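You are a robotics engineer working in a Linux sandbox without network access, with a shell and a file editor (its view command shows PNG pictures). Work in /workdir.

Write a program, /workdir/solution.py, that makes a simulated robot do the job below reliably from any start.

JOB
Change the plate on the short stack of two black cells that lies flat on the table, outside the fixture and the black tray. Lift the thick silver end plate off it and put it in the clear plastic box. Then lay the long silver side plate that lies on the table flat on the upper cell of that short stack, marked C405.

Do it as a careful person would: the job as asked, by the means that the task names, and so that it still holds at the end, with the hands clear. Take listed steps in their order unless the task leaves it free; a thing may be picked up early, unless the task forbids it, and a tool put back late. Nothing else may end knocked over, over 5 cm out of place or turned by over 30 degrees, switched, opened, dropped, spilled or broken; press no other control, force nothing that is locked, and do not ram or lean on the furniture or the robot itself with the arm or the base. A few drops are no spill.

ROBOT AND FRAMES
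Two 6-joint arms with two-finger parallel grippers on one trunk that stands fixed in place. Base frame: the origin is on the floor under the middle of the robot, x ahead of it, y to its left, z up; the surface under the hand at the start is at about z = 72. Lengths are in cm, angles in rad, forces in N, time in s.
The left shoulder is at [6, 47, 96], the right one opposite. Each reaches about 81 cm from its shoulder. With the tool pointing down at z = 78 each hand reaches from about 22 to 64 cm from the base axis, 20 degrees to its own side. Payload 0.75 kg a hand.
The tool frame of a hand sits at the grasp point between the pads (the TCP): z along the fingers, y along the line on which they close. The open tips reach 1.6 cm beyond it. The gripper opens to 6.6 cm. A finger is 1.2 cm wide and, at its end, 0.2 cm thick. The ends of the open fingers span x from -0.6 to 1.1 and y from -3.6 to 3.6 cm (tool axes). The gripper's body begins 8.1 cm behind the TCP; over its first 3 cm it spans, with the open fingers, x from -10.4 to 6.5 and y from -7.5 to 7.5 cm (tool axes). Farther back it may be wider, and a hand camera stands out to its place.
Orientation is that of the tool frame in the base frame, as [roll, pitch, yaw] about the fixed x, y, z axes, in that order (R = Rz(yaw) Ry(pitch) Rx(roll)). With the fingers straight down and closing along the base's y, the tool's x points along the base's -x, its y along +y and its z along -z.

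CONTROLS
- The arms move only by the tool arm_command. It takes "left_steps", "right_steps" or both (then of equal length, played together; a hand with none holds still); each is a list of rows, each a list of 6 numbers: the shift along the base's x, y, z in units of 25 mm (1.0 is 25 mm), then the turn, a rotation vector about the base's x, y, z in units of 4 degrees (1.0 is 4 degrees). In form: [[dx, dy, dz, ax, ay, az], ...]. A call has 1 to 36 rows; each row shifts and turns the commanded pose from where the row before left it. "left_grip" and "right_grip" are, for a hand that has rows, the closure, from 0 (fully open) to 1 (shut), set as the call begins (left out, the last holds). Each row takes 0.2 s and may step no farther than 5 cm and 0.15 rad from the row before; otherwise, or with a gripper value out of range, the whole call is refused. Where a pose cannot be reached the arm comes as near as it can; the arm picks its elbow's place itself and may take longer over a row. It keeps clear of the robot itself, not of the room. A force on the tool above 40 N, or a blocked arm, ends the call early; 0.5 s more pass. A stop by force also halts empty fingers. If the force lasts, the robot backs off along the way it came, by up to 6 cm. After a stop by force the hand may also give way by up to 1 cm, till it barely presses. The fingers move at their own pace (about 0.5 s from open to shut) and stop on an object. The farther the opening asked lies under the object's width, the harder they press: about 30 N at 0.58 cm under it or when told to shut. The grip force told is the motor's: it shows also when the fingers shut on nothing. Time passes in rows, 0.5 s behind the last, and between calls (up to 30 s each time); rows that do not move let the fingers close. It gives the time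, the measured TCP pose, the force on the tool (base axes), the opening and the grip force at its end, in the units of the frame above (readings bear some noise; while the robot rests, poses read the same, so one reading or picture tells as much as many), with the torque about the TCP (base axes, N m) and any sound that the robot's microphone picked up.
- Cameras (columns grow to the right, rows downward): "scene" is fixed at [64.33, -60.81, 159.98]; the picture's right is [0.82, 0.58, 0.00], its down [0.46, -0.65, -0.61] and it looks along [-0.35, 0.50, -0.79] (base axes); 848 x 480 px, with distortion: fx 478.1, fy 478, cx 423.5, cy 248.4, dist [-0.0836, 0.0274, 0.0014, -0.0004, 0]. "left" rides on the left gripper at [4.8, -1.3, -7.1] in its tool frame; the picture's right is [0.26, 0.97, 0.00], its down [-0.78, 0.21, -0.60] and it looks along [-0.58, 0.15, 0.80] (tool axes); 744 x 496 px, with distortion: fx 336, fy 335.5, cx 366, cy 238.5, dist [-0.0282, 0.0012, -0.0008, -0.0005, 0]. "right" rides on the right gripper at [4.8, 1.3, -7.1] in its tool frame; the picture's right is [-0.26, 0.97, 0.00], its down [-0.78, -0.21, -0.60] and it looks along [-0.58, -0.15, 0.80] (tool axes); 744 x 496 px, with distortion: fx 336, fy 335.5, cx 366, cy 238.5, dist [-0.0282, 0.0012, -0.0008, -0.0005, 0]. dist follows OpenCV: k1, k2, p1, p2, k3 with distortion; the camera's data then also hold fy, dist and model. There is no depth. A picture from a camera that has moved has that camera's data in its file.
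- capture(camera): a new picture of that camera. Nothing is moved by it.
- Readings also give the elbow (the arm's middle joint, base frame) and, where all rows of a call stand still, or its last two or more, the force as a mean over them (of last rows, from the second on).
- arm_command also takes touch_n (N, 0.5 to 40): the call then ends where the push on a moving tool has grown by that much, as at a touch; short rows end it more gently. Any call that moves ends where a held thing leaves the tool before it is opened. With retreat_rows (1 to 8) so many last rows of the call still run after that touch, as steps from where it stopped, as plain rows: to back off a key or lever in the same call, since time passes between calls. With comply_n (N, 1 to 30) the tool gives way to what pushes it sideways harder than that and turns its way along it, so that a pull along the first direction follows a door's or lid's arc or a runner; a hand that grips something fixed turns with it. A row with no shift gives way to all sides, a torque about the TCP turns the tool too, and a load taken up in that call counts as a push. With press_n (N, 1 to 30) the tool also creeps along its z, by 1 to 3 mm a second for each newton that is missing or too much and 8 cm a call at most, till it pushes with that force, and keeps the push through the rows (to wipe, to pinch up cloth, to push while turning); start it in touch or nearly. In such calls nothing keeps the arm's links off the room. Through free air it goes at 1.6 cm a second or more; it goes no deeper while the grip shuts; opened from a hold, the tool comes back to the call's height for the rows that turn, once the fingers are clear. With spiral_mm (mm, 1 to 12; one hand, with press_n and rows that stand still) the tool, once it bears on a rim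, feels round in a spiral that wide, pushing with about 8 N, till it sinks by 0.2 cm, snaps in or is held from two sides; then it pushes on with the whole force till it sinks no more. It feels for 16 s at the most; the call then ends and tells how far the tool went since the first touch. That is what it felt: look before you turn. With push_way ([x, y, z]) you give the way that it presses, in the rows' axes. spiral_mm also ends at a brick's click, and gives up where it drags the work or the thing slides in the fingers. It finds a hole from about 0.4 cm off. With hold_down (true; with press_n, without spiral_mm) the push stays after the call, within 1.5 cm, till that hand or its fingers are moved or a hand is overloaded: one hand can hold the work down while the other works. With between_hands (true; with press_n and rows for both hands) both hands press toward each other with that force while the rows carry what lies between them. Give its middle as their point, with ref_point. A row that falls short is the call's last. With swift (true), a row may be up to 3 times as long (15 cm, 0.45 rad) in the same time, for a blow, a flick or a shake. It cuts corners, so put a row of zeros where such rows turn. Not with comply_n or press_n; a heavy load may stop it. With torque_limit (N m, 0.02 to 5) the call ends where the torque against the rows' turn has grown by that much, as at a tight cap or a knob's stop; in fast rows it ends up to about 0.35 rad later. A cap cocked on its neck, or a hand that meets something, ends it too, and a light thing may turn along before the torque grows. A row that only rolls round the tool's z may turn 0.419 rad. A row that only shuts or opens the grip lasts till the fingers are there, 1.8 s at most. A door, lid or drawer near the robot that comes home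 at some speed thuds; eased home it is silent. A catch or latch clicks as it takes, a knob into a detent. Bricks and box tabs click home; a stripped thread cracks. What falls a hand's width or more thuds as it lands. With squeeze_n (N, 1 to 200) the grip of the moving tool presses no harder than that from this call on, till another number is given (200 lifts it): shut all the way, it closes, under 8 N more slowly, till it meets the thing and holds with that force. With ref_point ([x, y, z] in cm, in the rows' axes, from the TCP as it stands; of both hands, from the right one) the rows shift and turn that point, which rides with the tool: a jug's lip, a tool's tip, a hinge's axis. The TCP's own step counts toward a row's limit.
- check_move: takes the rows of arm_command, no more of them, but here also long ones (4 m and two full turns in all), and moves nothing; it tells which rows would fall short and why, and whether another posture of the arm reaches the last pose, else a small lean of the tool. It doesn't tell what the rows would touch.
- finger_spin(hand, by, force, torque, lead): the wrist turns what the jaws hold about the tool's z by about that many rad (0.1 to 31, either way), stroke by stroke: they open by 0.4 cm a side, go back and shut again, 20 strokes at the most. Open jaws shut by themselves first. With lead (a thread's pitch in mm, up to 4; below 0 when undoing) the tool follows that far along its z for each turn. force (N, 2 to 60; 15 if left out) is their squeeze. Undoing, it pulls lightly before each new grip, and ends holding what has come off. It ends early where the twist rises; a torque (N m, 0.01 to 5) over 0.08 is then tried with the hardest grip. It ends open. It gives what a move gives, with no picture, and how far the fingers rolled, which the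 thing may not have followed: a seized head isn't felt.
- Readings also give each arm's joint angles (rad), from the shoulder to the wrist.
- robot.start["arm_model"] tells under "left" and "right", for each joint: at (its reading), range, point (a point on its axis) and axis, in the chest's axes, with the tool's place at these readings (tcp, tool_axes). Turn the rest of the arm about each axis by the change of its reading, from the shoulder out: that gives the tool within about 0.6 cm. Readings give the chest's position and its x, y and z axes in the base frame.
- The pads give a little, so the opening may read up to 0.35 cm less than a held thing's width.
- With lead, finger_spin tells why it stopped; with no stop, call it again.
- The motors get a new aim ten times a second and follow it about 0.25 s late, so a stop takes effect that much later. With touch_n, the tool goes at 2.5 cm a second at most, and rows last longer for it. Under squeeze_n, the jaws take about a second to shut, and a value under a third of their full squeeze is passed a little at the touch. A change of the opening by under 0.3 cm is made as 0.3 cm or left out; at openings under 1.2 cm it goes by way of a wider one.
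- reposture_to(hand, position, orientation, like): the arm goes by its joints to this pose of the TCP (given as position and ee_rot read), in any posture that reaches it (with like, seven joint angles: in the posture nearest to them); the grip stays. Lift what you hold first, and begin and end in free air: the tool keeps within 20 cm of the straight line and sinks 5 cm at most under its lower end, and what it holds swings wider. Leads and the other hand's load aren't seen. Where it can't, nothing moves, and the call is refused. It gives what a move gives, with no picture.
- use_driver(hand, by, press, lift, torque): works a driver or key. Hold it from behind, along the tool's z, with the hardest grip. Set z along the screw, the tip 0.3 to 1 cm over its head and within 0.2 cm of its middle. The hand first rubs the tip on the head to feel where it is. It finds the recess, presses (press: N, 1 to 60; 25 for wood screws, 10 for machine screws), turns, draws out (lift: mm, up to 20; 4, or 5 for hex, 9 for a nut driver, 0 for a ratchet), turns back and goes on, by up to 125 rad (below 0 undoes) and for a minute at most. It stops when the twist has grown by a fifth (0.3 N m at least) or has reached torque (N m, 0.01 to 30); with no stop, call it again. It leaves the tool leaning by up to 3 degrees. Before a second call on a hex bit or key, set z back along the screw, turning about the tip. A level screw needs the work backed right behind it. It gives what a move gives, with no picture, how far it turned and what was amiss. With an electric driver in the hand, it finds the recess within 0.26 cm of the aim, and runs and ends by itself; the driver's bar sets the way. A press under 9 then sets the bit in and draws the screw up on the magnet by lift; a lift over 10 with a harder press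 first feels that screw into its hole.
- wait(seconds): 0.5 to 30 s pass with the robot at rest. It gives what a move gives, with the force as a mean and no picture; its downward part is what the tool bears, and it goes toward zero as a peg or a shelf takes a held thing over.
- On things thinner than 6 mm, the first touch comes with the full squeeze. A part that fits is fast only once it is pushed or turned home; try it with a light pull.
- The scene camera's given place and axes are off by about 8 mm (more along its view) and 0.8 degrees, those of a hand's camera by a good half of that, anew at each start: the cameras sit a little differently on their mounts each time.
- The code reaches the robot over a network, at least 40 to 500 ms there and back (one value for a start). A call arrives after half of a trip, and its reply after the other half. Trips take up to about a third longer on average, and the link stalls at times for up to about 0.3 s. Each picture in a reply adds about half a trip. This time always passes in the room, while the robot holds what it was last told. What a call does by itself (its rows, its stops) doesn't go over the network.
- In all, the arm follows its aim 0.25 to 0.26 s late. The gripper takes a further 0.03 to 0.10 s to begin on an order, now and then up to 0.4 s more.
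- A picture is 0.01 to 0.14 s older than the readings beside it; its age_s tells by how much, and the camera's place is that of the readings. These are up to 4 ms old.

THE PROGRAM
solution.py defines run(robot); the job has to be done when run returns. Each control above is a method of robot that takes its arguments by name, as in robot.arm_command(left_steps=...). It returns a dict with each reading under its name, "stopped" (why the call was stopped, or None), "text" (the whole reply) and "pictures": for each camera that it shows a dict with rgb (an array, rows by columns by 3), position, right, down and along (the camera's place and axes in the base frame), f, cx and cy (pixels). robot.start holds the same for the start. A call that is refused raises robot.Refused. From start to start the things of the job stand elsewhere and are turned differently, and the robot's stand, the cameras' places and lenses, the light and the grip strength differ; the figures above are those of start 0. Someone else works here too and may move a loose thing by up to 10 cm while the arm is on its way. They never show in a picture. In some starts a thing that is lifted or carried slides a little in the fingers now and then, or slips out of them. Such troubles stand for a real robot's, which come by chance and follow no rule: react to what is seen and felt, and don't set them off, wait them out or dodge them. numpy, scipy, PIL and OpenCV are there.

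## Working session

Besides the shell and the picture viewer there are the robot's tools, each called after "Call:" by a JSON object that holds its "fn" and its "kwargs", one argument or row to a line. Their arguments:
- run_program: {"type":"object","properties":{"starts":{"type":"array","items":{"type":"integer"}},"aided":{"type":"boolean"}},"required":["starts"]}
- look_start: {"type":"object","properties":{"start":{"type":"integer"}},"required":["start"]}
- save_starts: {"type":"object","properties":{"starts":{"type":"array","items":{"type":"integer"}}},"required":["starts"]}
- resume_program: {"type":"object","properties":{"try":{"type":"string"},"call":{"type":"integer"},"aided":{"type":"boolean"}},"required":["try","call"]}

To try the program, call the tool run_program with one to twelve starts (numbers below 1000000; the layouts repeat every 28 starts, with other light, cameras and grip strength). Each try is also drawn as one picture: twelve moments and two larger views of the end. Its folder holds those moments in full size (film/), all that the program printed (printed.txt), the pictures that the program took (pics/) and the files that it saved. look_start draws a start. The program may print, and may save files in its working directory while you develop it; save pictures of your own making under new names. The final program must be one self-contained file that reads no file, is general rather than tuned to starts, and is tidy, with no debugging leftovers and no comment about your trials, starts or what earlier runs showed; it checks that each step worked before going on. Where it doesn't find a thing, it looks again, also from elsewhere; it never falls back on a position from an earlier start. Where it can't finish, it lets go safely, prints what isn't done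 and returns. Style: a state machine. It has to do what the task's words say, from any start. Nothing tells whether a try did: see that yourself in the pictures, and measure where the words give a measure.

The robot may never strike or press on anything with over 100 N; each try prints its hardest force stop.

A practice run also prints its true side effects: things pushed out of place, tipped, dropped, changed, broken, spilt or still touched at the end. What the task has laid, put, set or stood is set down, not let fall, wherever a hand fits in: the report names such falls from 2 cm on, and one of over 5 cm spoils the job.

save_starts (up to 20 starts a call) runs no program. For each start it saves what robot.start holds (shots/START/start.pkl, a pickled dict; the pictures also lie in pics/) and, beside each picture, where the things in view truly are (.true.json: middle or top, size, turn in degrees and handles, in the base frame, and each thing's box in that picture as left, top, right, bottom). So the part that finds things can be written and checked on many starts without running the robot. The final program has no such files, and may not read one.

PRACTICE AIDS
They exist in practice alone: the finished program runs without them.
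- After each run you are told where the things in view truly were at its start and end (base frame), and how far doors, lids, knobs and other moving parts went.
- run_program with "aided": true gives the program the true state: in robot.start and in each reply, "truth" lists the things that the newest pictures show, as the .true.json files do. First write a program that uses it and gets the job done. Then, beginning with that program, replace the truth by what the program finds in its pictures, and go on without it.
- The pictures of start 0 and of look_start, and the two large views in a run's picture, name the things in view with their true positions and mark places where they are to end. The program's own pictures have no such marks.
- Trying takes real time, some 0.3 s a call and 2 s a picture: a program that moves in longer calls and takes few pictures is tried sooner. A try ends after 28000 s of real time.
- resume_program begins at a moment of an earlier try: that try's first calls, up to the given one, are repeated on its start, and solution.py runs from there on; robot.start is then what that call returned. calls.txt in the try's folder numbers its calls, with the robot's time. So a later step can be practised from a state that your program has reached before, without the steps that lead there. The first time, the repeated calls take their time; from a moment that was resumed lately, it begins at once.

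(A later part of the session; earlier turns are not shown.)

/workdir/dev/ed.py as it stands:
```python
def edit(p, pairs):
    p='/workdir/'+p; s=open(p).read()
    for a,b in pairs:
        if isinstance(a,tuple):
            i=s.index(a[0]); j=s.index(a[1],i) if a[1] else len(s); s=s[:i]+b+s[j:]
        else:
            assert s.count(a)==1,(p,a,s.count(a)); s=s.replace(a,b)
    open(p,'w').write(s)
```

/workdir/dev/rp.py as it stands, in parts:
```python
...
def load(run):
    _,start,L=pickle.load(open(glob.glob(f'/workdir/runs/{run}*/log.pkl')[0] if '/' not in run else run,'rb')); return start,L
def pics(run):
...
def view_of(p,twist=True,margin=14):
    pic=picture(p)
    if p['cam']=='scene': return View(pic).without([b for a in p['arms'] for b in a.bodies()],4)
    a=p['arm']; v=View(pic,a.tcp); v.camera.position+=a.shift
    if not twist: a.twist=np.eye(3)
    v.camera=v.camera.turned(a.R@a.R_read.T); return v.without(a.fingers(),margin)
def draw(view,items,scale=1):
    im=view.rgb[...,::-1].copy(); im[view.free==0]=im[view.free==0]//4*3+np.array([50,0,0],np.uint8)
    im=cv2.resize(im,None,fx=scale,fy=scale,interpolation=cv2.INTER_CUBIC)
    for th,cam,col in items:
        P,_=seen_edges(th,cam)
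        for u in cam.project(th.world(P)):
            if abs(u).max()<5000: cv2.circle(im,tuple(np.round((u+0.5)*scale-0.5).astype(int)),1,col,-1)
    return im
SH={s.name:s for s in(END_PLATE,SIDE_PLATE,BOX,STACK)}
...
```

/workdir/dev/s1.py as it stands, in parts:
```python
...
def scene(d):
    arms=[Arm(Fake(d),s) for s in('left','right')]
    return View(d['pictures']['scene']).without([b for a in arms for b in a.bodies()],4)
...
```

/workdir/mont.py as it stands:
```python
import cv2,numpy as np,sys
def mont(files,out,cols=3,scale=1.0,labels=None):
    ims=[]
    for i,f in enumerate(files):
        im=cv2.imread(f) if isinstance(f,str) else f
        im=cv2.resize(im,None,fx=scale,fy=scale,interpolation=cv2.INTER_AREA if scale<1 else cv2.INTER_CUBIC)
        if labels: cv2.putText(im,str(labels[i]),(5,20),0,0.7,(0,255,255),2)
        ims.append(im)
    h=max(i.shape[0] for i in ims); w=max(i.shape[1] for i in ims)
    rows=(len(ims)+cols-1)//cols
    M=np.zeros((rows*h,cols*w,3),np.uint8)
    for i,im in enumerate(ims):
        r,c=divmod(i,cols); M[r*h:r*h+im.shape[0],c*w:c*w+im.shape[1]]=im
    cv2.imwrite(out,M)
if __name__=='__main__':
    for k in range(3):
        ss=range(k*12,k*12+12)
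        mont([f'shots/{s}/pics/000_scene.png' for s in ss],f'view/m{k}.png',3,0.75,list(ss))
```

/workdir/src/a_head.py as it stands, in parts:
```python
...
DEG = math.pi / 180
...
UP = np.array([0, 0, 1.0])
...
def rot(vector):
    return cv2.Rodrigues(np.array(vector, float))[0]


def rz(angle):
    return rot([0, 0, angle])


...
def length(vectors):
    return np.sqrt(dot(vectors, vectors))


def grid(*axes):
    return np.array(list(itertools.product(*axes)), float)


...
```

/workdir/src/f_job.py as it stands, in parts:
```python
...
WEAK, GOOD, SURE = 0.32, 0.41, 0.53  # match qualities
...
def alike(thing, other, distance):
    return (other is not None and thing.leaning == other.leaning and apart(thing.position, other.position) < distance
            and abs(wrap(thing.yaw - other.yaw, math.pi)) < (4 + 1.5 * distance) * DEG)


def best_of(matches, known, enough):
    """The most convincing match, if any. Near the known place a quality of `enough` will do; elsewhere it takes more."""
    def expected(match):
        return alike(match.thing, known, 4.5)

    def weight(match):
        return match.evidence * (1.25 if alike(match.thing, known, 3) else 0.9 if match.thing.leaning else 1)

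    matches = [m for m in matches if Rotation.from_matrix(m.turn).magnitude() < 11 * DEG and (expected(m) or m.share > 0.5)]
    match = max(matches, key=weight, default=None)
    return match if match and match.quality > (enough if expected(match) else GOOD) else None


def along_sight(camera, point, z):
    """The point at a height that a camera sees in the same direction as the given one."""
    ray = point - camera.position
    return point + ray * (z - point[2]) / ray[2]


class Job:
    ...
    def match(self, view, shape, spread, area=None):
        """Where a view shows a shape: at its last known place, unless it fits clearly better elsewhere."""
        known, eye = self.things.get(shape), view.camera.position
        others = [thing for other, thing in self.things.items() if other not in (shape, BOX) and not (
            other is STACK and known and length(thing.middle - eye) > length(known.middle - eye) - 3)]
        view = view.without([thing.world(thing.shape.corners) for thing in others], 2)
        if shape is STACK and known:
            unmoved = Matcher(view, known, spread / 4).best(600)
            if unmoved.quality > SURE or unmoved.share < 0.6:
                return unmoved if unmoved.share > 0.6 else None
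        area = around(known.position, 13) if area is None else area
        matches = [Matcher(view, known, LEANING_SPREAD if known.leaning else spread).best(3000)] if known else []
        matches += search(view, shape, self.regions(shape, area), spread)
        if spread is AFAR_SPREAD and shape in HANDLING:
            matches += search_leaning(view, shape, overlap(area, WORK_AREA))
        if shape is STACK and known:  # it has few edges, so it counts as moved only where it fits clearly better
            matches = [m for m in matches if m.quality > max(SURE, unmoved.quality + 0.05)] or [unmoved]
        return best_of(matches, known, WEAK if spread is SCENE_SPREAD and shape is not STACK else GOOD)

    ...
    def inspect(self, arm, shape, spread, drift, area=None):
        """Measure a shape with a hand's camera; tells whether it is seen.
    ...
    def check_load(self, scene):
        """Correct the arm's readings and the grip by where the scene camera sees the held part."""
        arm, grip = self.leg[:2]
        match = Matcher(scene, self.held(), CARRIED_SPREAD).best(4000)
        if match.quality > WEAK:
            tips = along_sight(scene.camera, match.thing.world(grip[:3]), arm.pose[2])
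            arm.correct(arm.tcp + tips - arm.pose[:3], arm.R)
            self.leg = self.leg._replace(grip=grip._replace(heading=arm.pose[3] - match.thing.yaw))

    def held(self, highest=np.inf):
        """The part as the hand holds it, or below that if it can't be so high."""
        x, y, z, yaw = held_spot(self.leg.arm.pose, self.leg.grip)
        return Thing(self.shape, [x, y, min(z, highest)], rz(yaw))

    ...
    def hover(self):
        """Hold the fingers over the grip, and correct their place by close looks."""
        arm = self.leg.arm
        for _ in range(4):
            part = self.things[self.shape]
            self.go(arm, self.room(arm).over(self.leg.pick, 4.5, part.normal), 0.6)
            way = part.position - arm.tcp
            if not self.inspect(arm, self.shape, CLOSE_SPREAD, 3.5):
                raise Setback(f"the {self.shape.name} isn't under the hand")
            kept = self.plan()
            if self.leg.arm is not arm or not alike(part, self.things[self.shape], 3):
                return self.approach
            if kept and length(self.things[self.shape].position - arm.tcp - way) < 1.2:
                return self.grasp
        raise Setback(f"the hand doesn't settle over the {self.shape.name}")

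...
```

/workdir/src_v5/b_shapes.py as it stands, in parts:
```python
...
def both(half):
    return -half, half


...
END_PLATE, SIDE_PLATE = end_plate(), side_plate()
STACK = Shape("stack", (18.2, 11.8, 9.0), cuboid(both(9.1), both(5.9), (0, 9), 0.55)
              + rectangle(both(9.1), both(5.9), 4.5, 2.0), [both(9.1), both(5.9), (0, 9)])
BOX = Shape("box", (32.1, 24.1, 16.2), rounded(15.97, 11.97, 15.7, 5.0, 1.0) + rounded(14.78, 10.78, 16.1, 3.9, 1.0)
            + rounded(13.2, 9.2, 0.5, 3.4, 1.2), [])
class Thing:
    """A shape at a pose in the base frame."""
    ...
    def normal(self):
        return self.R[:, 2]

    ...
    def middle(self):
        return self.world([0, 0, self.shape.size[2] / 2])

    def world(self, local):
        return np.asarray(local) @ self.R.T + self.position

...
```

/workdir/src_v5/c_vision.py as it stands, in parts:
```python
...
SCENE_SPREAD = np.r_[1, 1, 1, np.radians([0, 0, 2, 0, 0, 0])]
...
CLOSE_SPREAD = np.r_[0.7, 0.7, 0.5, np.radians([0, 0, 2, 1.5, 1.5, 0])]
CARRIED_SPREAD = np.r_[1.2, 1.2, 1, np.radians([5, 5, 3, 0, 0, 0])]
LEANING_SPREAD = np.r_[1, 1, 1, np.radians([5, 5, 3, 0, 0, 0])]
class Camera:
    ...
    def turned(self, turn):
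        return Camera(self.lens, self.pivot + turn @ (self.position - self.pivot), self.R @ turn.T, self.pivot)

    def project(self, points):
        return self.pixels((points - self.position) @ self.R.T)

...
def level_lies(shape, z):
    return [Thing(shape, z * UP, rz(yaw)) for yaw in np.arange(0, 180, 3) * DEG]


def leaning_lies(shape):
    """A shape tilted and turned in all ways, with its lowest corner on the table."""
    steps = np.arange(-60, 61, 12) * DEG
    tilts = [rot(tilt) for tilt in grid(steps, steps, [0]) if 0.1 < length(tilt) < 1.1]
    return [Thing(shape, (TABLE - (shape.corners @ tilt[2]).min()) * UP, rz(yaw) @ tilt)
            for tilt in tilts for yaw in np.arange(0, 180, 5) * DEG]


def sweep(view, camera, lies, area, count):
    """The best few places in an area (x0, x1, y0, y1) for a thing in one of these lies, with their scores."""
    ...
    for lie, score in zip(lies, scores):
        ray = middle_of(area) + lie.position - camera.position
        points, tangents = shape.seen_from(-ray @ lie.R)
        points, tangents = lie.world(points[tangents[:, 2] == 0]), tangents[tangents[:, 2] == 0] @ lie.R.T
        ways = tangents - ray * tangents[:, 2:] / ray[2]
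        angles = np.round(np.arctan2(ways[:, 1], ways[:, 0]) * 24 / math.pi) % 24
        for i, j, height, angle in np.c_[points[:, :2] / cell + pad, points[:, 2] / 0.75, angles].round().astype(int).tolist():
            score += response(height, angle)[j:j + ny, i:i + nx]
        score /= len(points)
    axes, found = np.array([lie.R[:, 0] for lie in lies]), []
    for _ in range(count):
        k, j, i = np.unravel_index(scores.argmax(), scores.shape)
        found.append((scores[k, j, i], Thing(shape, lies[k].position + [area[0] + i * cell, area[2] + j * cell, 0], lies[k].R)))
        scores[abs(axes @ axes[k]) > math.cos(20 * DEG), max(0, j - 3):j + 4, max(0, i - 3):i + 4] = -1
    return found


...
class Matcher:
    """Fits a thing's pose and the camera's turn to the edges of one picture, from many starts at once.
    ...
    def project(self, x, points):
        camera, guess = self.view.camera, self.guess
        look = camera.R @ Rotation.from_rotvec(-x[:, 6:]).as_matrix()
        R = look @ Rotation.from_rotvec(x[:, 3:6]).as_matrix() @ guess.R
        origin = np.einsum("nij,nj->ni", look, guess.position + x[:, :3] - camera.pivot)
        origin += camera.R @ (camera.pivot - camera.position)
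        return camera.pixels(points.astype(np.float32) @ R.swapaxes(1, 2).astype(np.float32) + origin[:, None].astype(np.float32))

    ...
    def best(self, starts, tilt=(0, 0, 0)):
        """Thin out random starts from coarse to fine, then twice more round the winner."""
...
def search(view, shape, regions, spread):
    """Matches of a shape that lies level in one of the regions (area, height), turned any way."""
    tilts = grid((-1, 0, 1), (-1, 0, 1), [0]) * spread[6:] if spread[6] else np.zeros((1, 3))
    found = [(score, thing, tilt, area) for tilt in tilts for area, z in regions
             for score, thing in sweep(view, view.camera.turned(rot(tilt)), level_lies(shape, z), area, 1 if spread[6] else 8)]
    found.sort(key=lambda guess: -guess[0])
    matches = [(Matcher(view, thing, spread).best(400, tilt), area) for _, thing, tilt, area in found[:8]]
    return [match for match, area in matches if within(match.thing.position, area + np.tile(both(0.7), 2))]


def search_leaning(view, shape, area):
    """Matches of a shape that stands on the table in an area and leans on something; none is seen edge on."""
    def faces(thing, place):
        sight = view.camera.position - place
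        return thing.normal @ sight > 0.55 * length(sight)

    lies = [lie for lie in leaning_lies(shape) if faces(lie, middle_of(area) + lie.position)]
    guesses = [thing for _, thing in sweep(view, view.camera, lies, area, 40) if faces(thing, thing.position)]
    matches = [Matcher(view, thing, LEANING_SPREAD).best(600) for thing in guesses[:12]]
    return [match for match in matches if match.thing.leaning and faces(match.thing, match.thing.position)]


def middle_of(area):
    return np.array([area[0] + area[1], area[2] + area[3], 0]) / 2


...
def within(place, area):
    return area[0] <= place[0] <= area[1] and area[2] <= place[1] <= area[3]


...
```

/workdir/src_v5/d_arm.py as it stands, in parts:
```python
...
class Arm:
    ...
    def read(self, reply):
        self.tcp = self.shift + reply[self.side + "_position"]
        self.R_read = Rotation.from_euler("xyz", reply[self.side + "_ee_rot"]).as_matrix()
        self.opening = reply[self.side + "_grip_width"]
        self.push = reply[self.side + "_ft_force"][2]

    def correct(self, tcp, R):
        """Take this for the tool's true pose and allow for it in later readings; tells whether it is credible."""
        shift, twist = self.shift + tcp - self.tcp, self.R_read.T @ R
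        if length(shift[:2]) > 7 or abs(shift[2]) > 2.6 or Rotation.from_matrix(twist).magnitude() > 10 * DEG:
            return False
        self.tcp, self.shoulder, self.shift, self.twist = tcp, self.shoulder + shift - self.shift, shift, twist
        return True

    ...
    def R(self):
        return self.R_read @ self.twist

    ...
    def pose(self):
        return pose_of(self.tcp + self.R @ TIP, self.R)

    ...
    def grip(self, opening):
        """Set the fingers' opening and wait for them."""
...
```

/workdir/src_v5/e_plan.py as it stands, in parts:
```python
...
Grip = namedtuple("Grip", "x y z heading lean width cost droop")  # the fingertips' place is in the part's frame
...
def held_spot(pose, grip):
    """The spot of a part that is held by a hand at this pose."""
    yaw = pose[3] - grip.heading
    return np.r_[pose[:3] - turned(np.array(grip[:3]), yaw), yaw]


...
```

View /workdir/tmp_a.png

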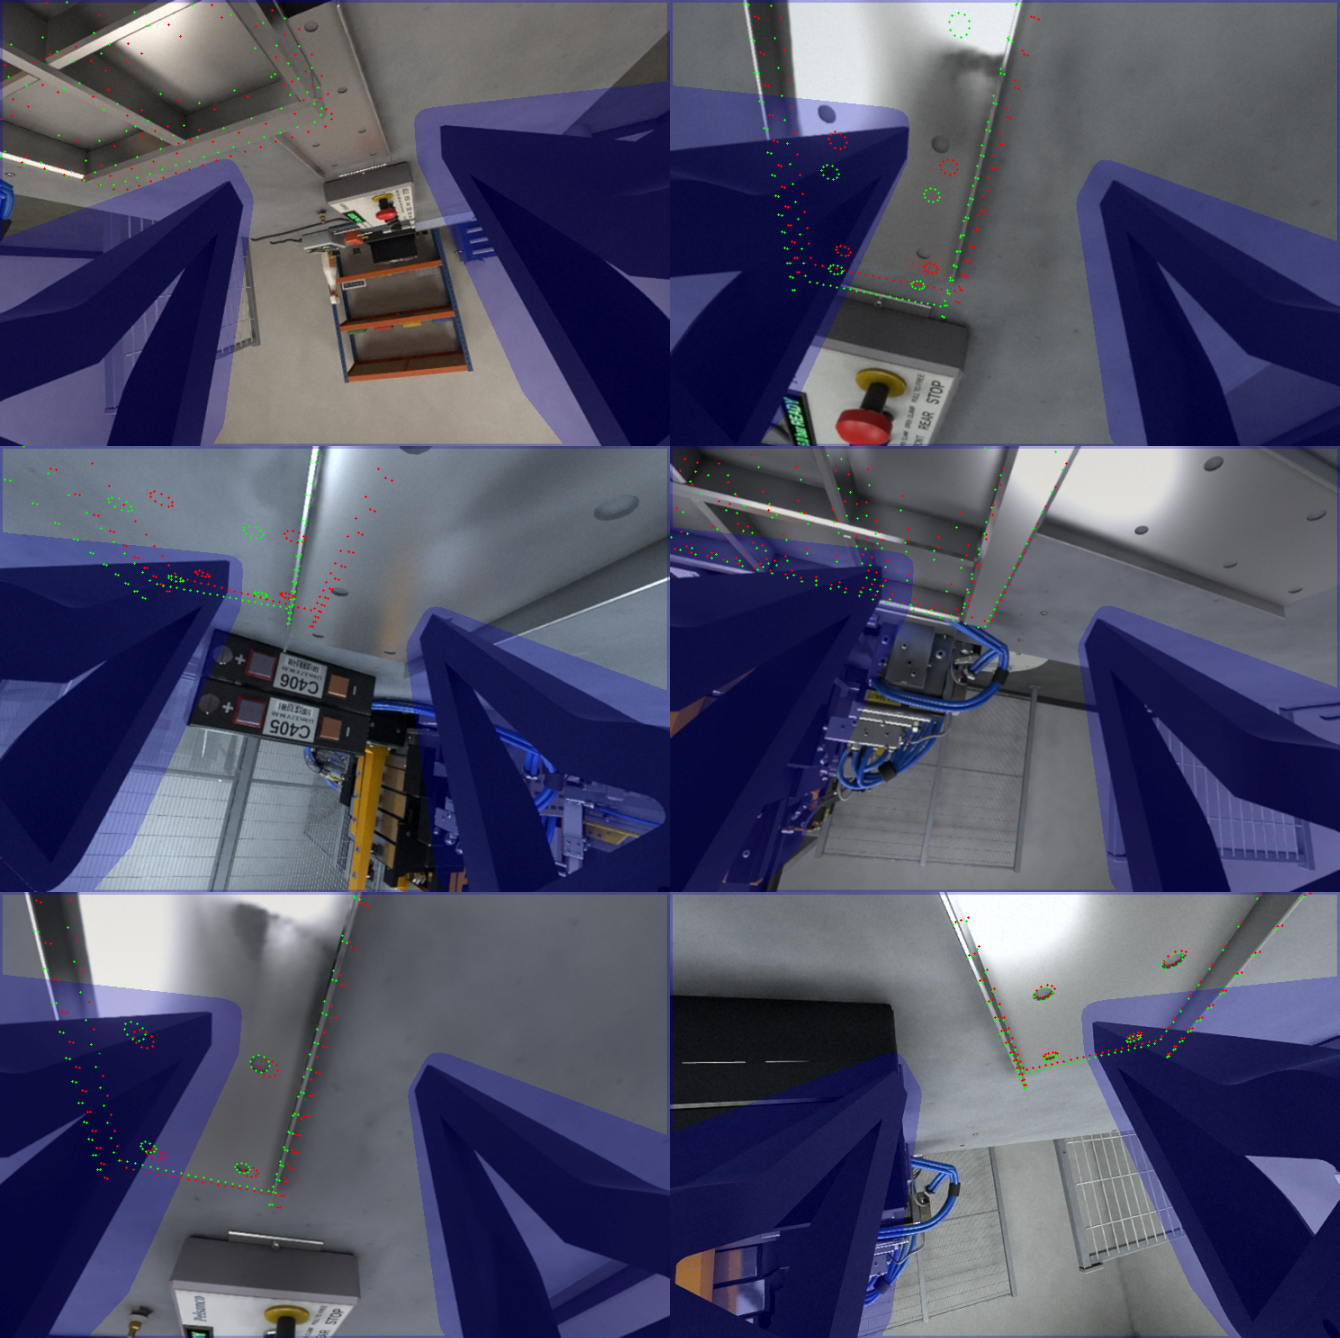

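```bash
cd /workdir; cat > /tmp/e1.py <<'EOF'
exec(open('/workdir/dev/ed.py').read())
edit('src/b_shapes.py',[('''    def world(self, local):''','''    def facing(self, eye):
        """How squarely its top faces an eye: 1 from straight above, 0 edge on."""
        return self.normal @ (eye - self.position) / length(eye - self.position)

    def world(self, local):''')])
edit('src/c_vision.py',[
("score /= len(points)","score /= max(len(points), 1)"),
(("    tilts = grid((-1, 0, 1), (-1, 0, 1), [0]) * spread[6:]","def middle_of"),
'''    tilts = grid((-1, 0, 1), (-1, 0, 1), [0]) * spread[6:] if spread[6] else np.zeros((1, 3))
    found = [(score, thing, tilt, area) for tilt in tilts for area, z in regions
             for score, thing in sweep(view, view.camera.turned(rot(tilt)), level_lies(shape, z), area, 1 if spread[6] else 8)
             if thing.facing(view.camera.position) > 0.3]
    found.sort(key=lambda guess: -guess[0])
    matches = [(Matcher(view, thing, spread).best(400, tilt), area) for _, thing, tilt, area in found[:8]]
    return [match for match, area in matches if within(match.thing.position, area + np.tile(both(0.7), 2))]


def search_leaning(view, shape, area):
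    """Matches of a shape that stands on the table in an area and leans on something; none is seen edge on."""
    eye = view.camera.position
    lies = [lie for lie in leaning_lies(shape) if lie.facing(eye - middle_of(area)) > 0.55]
    guesses = [thing for _, thing in sweep(view, view.camera, lies, area, 40) if thing.facing(eye) > 0.55]
    matches = [Matcher(view, thing, LEANING_SPREAD).best(600) for thing in guesses[:12]]
    return [match for match in matches if match.thing.leaning and match.thing.facing(eye) > 0.55]


''')])
edit('src/f_job.py',[
(("def best_of(","def along_sight("),'''def best_of(matches, known, spread):
    """The most convincing match, if any. It takes less to confirm a thing's known place than to find it elsewhere."""
    def weight(match):
        return match.evidence * (1.25 if alike(match.thing, known, 3) else 0.9 if match.thing.leaning else 1)

    def credible(match):
        if alike(match.thing, known, 4.5):
            return match.quality > GOOD
        return match.quality > SURE if spread is CLOSE_SPREAD else match.quality > GOOD and match.share > 0.5

    matches = sorted((m for m in matches if Rotation.from_matrix(m.turn).magnitude() < 11 * DEG), key=weight, reverse=True)
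    faint = [m for m in matches[:1] if m.quality > WEAK and alike(m.thing, known, 4.5)
             and spread is SCENE_SPREAD and known.shape is not STACK]
    return next(itertools.chain(faint, filter(credible, matches)), None)


'''),
("best_of(matches, known, WEAK if spread is SCENE_SPREAD and shape is not STACK else GOOD)","best_of(matches, known, spread)"),
("""            if not self.inspect(arm, self.shape, CLOSE_SPREAD, 3.5):
""","""            if not self.inspect(arm, self.shape, CLOSE_SPREAD, 3.5) or not alike(part, self.things[self.shape], 3):
"""),
("            if self.leg.arm is not arm or not alike(part, self.things[self.shape], 3):\n                return self.approach","            if self.leg.arm is not arm:\n                return self.approach"),
])
EOF
python3 /tmp/e1.py && ./build.sh; cat runs/029_start9/diag.txt | sed -n '/call 0 t/,/\[choose\] call 6/p' | cut -c1-150 | head -70
```

```text
1493 solution.py
[survey] call 0 t 0
    #1 end plate q0.60 s1.00 err [-2.  -0.5  1.3] -0
    #1 stack q0.73 s0.71 err [-1.9 -1.1  0.7] -0
    #1 box q0.45 s0.97 err [-1.7 -0.2  1.9] 0
    #1 side plate q0.64 s1.00 err [-2.1 -1.   0.7] 1
[choose] call 8 t 18
    plan right c2.3 carry grip [0.5 0. ] pick [52.7 -3.8 81.5] [80. 30.  0.] place [ 35.3 -26.7  72.9] [-180.   30.    0.] reach [56.1 44.5]
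[approach] call 8 t 18
    #3 end plate q0.61 s1.00 err [-2.  -0.6  1.3] -0
    #4 end plate q0.50 s0.97 err [-0.5 -0.8  0.9] -0
    shift [-1.6 -0.5 -0.9] twist [-1.   4.6  0.3] 
[hover] call 14 t 30
    #5 end plate q0.53 s0.51 err [-1.7 -1.8  0.2] -1
    shift [-2.  -0.1 -1.1] twist [-0.8  3.8 -0.2] 
[grasp] call 17 t 40
    lowered: off [ 0.3  0.1 -0.1] [ 0.2  0.3 -0.6]
    shut 0.57
    #6 end plate q0.59 s0.53 err [-1.9 -0.7  0.9] 0
    route ['[ 38.5 -26.6  76.8] [ 0. 35.  0.]'] 3 from [46.4 -1.7 82.8] [40. 35.  0.] R 49.8
[lift] call 25 t 52
   STOP 27 stopped in row 25 (right hand): the force on the tool passed its limit at 40 N (the readin
[carry] call 29 t 63
[aim] call 32 t 71
    shift [-0.9 -3.7 -1.1] twist [-0.8  3.8 -0.2] 
    load q0.42 err [-2.6 -3.7  0.2] -0 true tilt 8
    #7 box q0.52 s0.82 err [-1.7 -0.1  1.9] 0
    route ['[ 38.5 -26.6  76.8] [ 1. 35.  0.]'] 2 from [ 35.3 -30.7  96. ] [-1. 36.  1.] R 32.1
[set_down] call 33 t 71
    lowered: off [ 0.2  0.1 -0.9] [-0.1  0.7  0.2]
[survey] call 45 t 89
    #8 end plate NONE q0.29
    #8 end plate NONE q0.29
    #9 end plate q0.63 s0.85 err [-2.2 -3.5 -0.8] 1
    shift [-0.9 -3.7 -0.3] twist [4.1 3.4 0.6] 
    #9 end plate NONE q0.30
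    #9 stack q0.67 s1.00 err [-2.  -1.3  0.3] 0
    #9 box q0.47 s0.85 err [-1.6 -0.2  2.6] -1
    #9 side plate q0.64 s1.00 err [-2.1 -1.   0.7] 1
[choose] call 51 t 102
    plan left c3.8 carry grip [-0.4 -5.3] pick [35.9 33.1 72.2] [-26.  -0.   0.] place [54.5 28.  72.2] [45.  0.  0.] reach [33.9 52.5]
[approach] call 51 t 102
    #10 side plate q0.65 s1.00 err [-2.1 -1.   0.7] 1
    #11 side plate q0.64 s1.00 err [-0.5  0.4  0. ] 1
    shift [-1.7 -1.4 -0. ] twist [-2.2 -1.1  0.9] 
[hover] call 57 t 118
    #12 side plate q0.55 s0.40 err [-2.5 -1.3 -0.3] 1
    shift [-1.4 -1.4  0.2] twist [-1.1  0.1  1.5] 
[grasp] call 60 t 128
    lowered: off [ 0.2 -0.2  0.3] [-0.3  0.6 -0.1]
    shut 0.16
    #13 side plate q0.50 s0.40 err [-1.9 -1.   0.9] 0
    route ['[46.5 24.  77. ] [45.  0.  0.]'] 3 from [39.2 31.1 74.5] [-56.   0.   0.] R 38.5
[lift] call 69 t 139
   STOP 71 stopped in row 7 (left hand): the held thing left the tool; the commanded pose is now the 
Setback: the part slipped out of the fingers.
[recover] call 71 t 144
[survey] call 74 t 149
    #14 end plate NONE q0.30
    #14 stack q0.68 s1.00 err [-2.  -1.2  0.3] 1
    #14 box q0.46 s0.86 err [-1.7 -0.4  2.4] -1
    #14 side plate q0.63 s1.00 err [-2.1 -0.9  0.7] 0
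[choose] call 77 t 155
    plan left c3.6 carry grip [-0.4  5.3] pick [30.  24.3 72.2] [-38.  -0.   0.] place [48.2 29.  72.2] [-165.    0.    0.] reach [34.1 46.3]
[approach] call 77 t 155
    #15 side plate q0.65 s1.00 err [-2.1 -1.   0.7] 0
    #16 side plate q0.64 s0.96 err [-2.2 -1.2 -0. ] -0
    shift [-1.6 -1.3  0.2] twist [-1.8 -0.2  1.1] 
[hover] call 81 t 163
    #17 side plate q0.61 s0.49 err [-2.4 -0.8 -0.1] 1
    shift [-1.5 -1.6  0.3] twist [-1.3  0.2  1.7] 
```

```bash
cd /workdir; cat > dev/ld.py <<'EOF'
exec(open('/workdir/dev/rp.py').read())
import os
ims=[]
for d in sorted(glob.glob('/workdir/runs/0[2-9][3-9]_*'))+sorted(glob.glob('/workdir/runs/0[3-9][0-2]_*')):
    run=os.path.basename(d)
    if not os.path.exists(d+'/log.pkl'): continue
    P=pics(run)
    for p in P:
        if p['state']!='aim' or p['cam']!='scene': continue
        sh=SH[p['shape']]; grip=Grip(*p['grip']); t=p['T'].get(sh)
        if t is None: continue
        arm=min(p['arms'],key=lambda a:a.opening)
        x,y,z,yaw=held_spot(arm.pose,grip); held=Thing(sh,[x,y,z],rz(yaw)); v=view_of(p)
        m=Matcher(v,held,CARRIED_SPREAD).best(4000)
        tips=along_sight(v.camera,m.thing.world(grip[:3]),arm.pose[2]); d_=tips-arm.pose[:3]
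        k=p['things']['stack'][0]-p['T'][STACK].position
        tc=np.array(t.raw['centre'])
        e0=(held.middle-tc-k)[:2]
        print(run,p['n'],sh.name[:4],'q%.2f s%.2f'%(m.quality,m.share),'before',e0.round(1),'after',(e0+d_[:2]).round(1),'fit dz %.1f'%(m.thing.world(grip[:3])[2]-arm.pose[2]),'true dz %.1f'%(tc[2]-held.middle[2]),'tilt %.0f/%s'%(math.acos(m.thing.normal[2])/DEG,t.raw.get('tilt')),flush=True)
        if length(e0+d_[:2])>1.6:
            im=draw(v,[(held,v.camera,(0,0,255)),(m.thing,v.camera,(0,255,0))],3); u=(v.camera.project(held.middle)*3).astype(int); u=np.clip(u,200,[im.shape[1]-200,im.shape[0]-200])
            ims.append(im[u[1]-200:u[1]+200,u[0]-200:u[0]+200])
while len(ims)%3: ims.append(ims[0]*0)
cv2.imwrite('/workdir/tmp_a.png',np.vstack([np.hstack(ims[i:i+3]) for i in range(0,len(ims),3)]))
EOF
python3 dev/ld.py
```

```text
023_start0 5 end  q0.53 s0.44 before [1.1 0.6] after [-0.1  0.1] fit dz -0.7 true dz -0.2 tilt 17/3
023_start0 14 side q0.61 s0.82 before [-0.3 -0.2] after [-0.3  0.2] fit dz 0.2 true dz 0.4 tilt 7/6
023_start1 10 end  q0.54 s0.43 before [0.2 0.3] after [-0.6  0.2] fit dz -0.3 true dz -0.7 tilt 15/7
023_start1 19 side q0.68 s0.74 before [-0.6  0.9] after [-0.1  0.1] fit dz 0.6 true dz 0.5 tilt 7/4
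023_start2 15 end  q0.54 s0.68 before [-0.4  0.1] after [ 0.3 -0.9] fit dz 0.8 true dz 0.7 tilt 6/5
023_start2 22 side q0.62 s0.58 before [-0.1 -1.4] after [-0.2 -0.1] fit dz 0.0 true dz 0.2 tilt 5/4
023_start2 28 side q0.65 s0.55 before [-0.2 -3.1] after [ 0.  -2.4] fit dz -0.3 true dz -0.4 tilt 3/2
023_start5 10 end  q0.30 s0.66 before [-0.8  1.2] after [0.9 1.9] fit dz -0.3 true dz -1.4 tilt 9/7
023_start5 25 side q0.68 s0.53 before [ 0.4 -1.2] after [0.1 0.4] fit dz -0.9 true dz -0.9 tilt 2/2
023_start5 44 side q0.67 s0.52 before [ 1.1 -0.5] after [0.4 0.5] fit dz -0.7 true dz -0.6 tilt 4/4
023_start5 49 side q0.65 s0.51 before [ 0.1 -5.6] after [-0.1 -4.2] fit dz -0.7 true dz -0.7 tilt 3/2
024_start3 11 end  q0.55 s0.63 before [ 0.1 -0.6] after [-0.1 -0.4] fit dz -1.1 true dz -0.7 tilt 9/8
024_start3 17 end  q0.37 s0.40 before [1.4 0.2] after [-0.1 -0.1] fit dz -0.8 true dz -0.1 tilt 19/7
024_start3 23 side q0.48 s0.94 before [1.3 1.4] after [0.1 0.2] fit dz -0.5 true dz -0.1 tilt 11/13
024_start3 171 side q0.54 s0.90 before [1.  1.1] after [-0.  -0.9] fit dz -0.6 true dz -1.2 tilt 3/3
024_start5 23 end  q0.40 s0.66 before [-0.9 -1.1] after [0.7 1.4] fit dz -1.8 true dz -1.1 tilt 5/7
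024_start5 36 side q0.61 s0.52 before [1.6 0.4] after [0.3 1.1] fit dz -1.1 true dz -2.2 tilt 8/8
024_start5 37 side q0.61 s0.51 before [-0.4  1. ] after [-0.1  1. ] fit dz -1.6 true dz -2.0 tilt 2/1
024_start6 12 end  q0.51 s0.60 before [0.5 0. ] after [ 0.7 -0.4] fit dz -0.5 true dz -1.3 tilt 8/6
024_start6 28 side q0.67 s0.82 before [-0.1  0.4] after [ 0.  -0.3] fit dz 0.1 true dz -0.8 tilt 3/2
024_start7 15 end  q0.51 s0.51 before [0.7 0.2] after [-0.1  0.4] fit dz -2.5 true dz -0.5 tilt 7/6
024_start7 25 side q0.54 s0.43 before [ 0.8 -0.6] after [ 0.3 -0.7] fit dz -1.7 true dz 0.0 tilt 2/1
024_start7 32 side q0.62 s0.88 before [0.9 0.6] after [-0.  -0.7] fit dz -2.3 true dz -1.1 tilt 1/2
024_start8 19 end  q0.28 s0.59 before [-1.4  0.3] after [-4.1  5.6] fit dz -1.3 true dz -1.9 tilt 5/6
024_start8 25 side q0.66 s0.42 before [ 0.5 -1.1] after [ 0.1 -0.2] fit dz -1.8 true dz 0.3 tilt 4/2
024_start8 41 side q0.73 s0.77 before [-0.5 -0.6] after [ 0.1 -0.2] fit dz -1.4 true dz -0.6 tilt 7/4
026_start2 28 end  q0.47 s0.79 before [ 1.3 -0.9] after [1.4 1.4] fit dz -1.4 true dz -1.1 tilt 4/3
026_start2 43 side q0.65 s0.55 before [ 0.2 -1.7] after [-0.1 -0.7] fit dz -0.6 true dz 0.5 tilt 5/4
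028_start5 18 side q0.65 s0.55 before [ 1.  -0.9] after [0.1 0.3] fit dz -0.4 true dz -0.8 tilt 3/2
029_start10 14 end  q0.45 s0.64 before [0.4 0.4] after [0.2 1.3] fit dz -1.6 true dz -1.3 tilt 2/2
029_start10 21 side q0.67 s0.45 before [ 0.2 -0.7] after [0.1 0.5] fit dz -0.9 true dz -0.4 tilt 7/6
029_start12 16 end  q0.54 s0.62 before [-0.   0.1] after [-0.8 -0.1] fit dz 0.5 true dz -0.2 tilt 2/2
029_start12 22 side q0.53 s0.81 before [ 0.6 -0.3] after [0.6 0.2] fit dz -0.2 true dz -0.7 tilt 6/6
029_start13 18 end  q0.58 s0.63 before [0.2 0.3] after [-0.1 -0.2] fit dz -0.0 true dz -0.1 tilt 3/4
029_start13 29 side q0.45 s0.93 before [2.4 1.3] after [0.1 0.2] fit dz 0.7 true dz -0.3 tilt 4/5
029_start13 35 side q0.56 s0.84 before [ 0.4 -0.1] after [-0.2  0.1] fit dz 1.0 true dz -0.2 tilt 3/3
029_start14 8 end  q0.39 s0.67 before [-0.7  1.3] after [-0.  -0.4] fit dz 1.4 true dz 0.1 tilt 5/5
029_start14 15 side q0.51 s0.63 before [-1.2  1.6] after [-0.2 -1.9] fit dz 1.7 true dz 1.0 tilt 10/10
029_start15 20 end  q0.37 s0.40 before [0.9 1.4] after [ 0.2 -0.6] fit dz 0.6 true dz -0.4 tilt 15/4
029_start15 30 side q0.65 s0.67 before [1.1 2.1] after [1.  0.1] fit dz -2.7 true dz -0.2 tilt 8/10
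029_start16 11 end  q0.30 s0.65 before [ 1.1 -0.1] after [3.4 5.2] fit dz -0.6 true dz -1.5 tilt 2/5
029_start16 17 side q0.72 s0.71 before [ 1.2 -1.2] after [ 0.  -0.1] fit dz 0.7 true dz -0.3 tilt 3/2
029_start17 16 end  q0.45 s0.50 before [0.6 0.3] after [-0.3  0.4] fit dz -0.4 true dz -1.9 tilt 11/7
029_start17 32 side q0.64 s0.67 before [-1.3  0.9] after [-0.1  0.1] fit dz 1.5 true dz 0.1 tilt 3/4
029_start9 7 end  q0.42 s0.57 before [-1.7  1.5] after [-0.6 -2.1] fit dz 2.0 true dz 1.1 tilt 5/8
029_start9 19 side q0.65 s0.40 before [1.2 0. ] after [0.1 0.7] fit dz -0.1 true dz -0.6 tilt 2/3
029_start9 25 side q0.69 s0.50 before [0.1 0.4] after [0.2 0.2] fit dz 0.4 true dz 0.2 tilt 3/3
```

View /workdir/tmp_a.png

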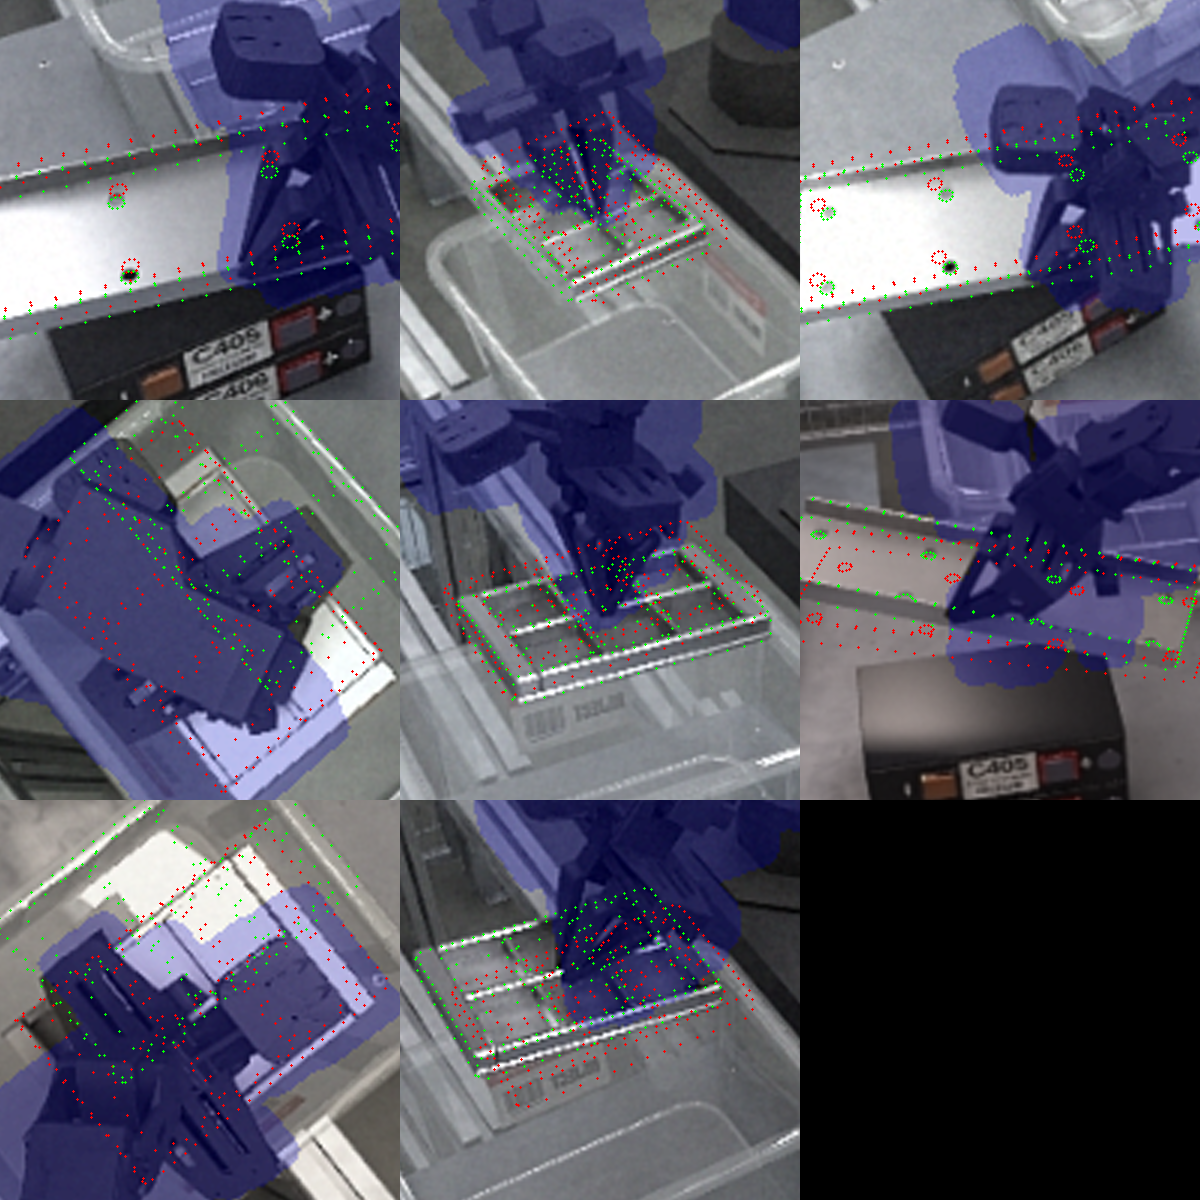

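```bash
cd /workdir; cat > dev/ld2.py <<'EOF'
exec(open('/workdir/dev/rp.py').read())
import os
C='/tmp/ld.pkl'; R=pickle.load(open(C,'rb')) if os.path.exists(C) else {}
for d in sorted(glob.glob('/workdir/runs/0*_*')):
    run=os.path.basename(d)
    if run<'023' or run in R or not os.path.exists(d+'/log.pkl'): continue
    R[run]=[]
    for p in pics(run):
        if p['state']!='aim' or p['cam']!='scene': continue
        sh=SH[p['shape']]; grip=Grip(*p['grip']); t=p['T'].get(sh)
        if t is None: continue
        arm=min(p['arms'],key=lambda a:a.opening)
        x,y,z,yaw=held_spot(arm.pose,grip); held=Thing(sh,[x,y,z],rz(yaw)); v=view_of(p)
        m=Matcher(v,held,CARRIED_SPREAD).best(4000)
        ref=BOX if sh is END_PLATE else STACK
        k=p['things'][ref.name][0]-p['T'][ref].position
        R[run].append(dict(sh=sh.name,q=m.quality,eye=v.camera.position,fit=m.thing.world(grip[:3]),tips=arm.pose[:3],e0=held.middle-np.array(t.raw['centre'])-k,n=p['n']))
pickle.dump(R,open(C,'wb'))
for name in ('end plate','side plate'):
    D=[r for v in R.values() for r in v if r['sh']==name and r['q']>0.33 and length(r['e0'][:2])<2.9]
    print(name,len(D),'e0 mean',np.mean([r['e0'] for r in D],0),'sd',np.std([r['e0'] for r in D],0))
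    def ev(f):
        e=np.array([length((r['e0']+f(r)-r['tips'])[:2]) for r in D]); return 'mean %.2f p90 %.2f max %.2f'%(e.mean(),np.percentile(e,90),e.max())
    print(' none',ev(lambda r:r['tips']),' fit',ev(lambda r:r['fit']))
    for dz in (0,0.4,0.8):
        for wz in (1,2,4,1000):
            def f(r):
                ray=r['fit']-r['eye']; W=np.array([1,1,wz]); s=((r['tips']-dz*UP-r['fit'])*W)@ray/((ray*W)@ray); return r['fit']+s*ray
            print(' dz',dz,'wz',wz,ev(f))
EOF
python3 dev/ld2.py
```

```text
end plate 16 e0 mean [0.2  0.34 0.48] sd [0.82 0.79 0.74]
 none mean 1.08 p90 1.72 max 2.20  fit mean 0.61 p90 1.00 max 2.45
 dz 0 wz 1 mean 0.45 p90 0.89 max 1.20
 dz 0 wz 2 mean 0.50 p90 0.96 max 1.06
 dz 0 wz 4 mean 0.57 p90 1.11 max 1.28
 dz 0 wz 1000 mean 0.72 p90 1.61 max 2.05
 dz 0.4 wz 1 mean 0.45 p90 0.85 max 1.11
 dz 0.4 wz 2 mean 0.47 p90 0.91 max 1.34
 dz 0.4 wz 4 mean 0.55 p90 1.18 max 1.62
 dz 0.4 wz 1000 mean 0.82 p90 1.65 max 2.50
 dz 0.8 wz 1 mean 0.50 p90 0.78 max 1.29
 dz 0.8 wz 2 mean 0.54 p90 1.03 max 1.62
 dz 0.8 wz 4 mean 0.61 p90 1.34 max 1.98
 dz 0.8 wz 1000 mean 0.96 p90 2.40 max 2.96
side plate 26 e0 mean [0.43 0.06 0.37] sd [0.84 1.01 0.72]
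 none mean 1.25 p90 1.92 max 2.72  fit mean 0.48 p90 0.93 max 1.15
 dz 0 wz 1 mean 0.47 p90 1.04 max 1.08
 dz 0 wz 2 mean 0.48 p90 0.98 max 1.08
 dz 0 wz 4 mean 0.50 p90 0.98 max 1.09
 dz 0 wz 1000 mean 0.54 p90 1.04 max 1.96
 dz 0.4 wz 1 mean 0.46 p90 0.96 max 1.28
 dz 0.4 wz 2 mean 0.45 p90 0.95 max 1.19
 dz 0.4 wz 4 mean 0.46 p90 0.98 max 1.29
 dz 0.4 wz 1000 mean 0.51 p90 0.94 max 2.47
 dz 0.8 wz 1 mean 0.48 p90 1.05 max 1.48
 dz 0.8 wz 2 mean 0.49 p90 1.01 max 1.44
 dz 0.8 wz 4 mean 0.52 p90 1.16 max 1.65
 dz 0.8 wz 1000 mean 0.59 p90 1.11 max 2.99
```

```bash
cd /workdir; cat > /tmp/e1.py <<'EOF'
exec(open('/workdir/dev/ed.py').read())
edit('src/f_job.py',[
("""            tips = along_sight(scene.camera, match.thing.world(grip[:3]), arm.pose[2])
            arm.correct(arm.tcp + tips - arm.pose[:3], arm.R)
""","""            seen = match.thing.world(grip[:3])
            sight, error = seen - scene.camera.position, seen - arm.pose[:3]
            error -= sight * (error @ sight) / (sight @ sight)  # the picture tells little about the distance
            arm.correct(arm.tcp + error * [1, 1, 0], arm.R)
"""),
("        if match.quality > WEAK:\n            seen","        if match.quality > (WEAK + GOOD) / 2:\n            seen"),
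])
EOF
python3 /tmp/e1.py && ./build.sh
```

```text
1495 solution.py
```

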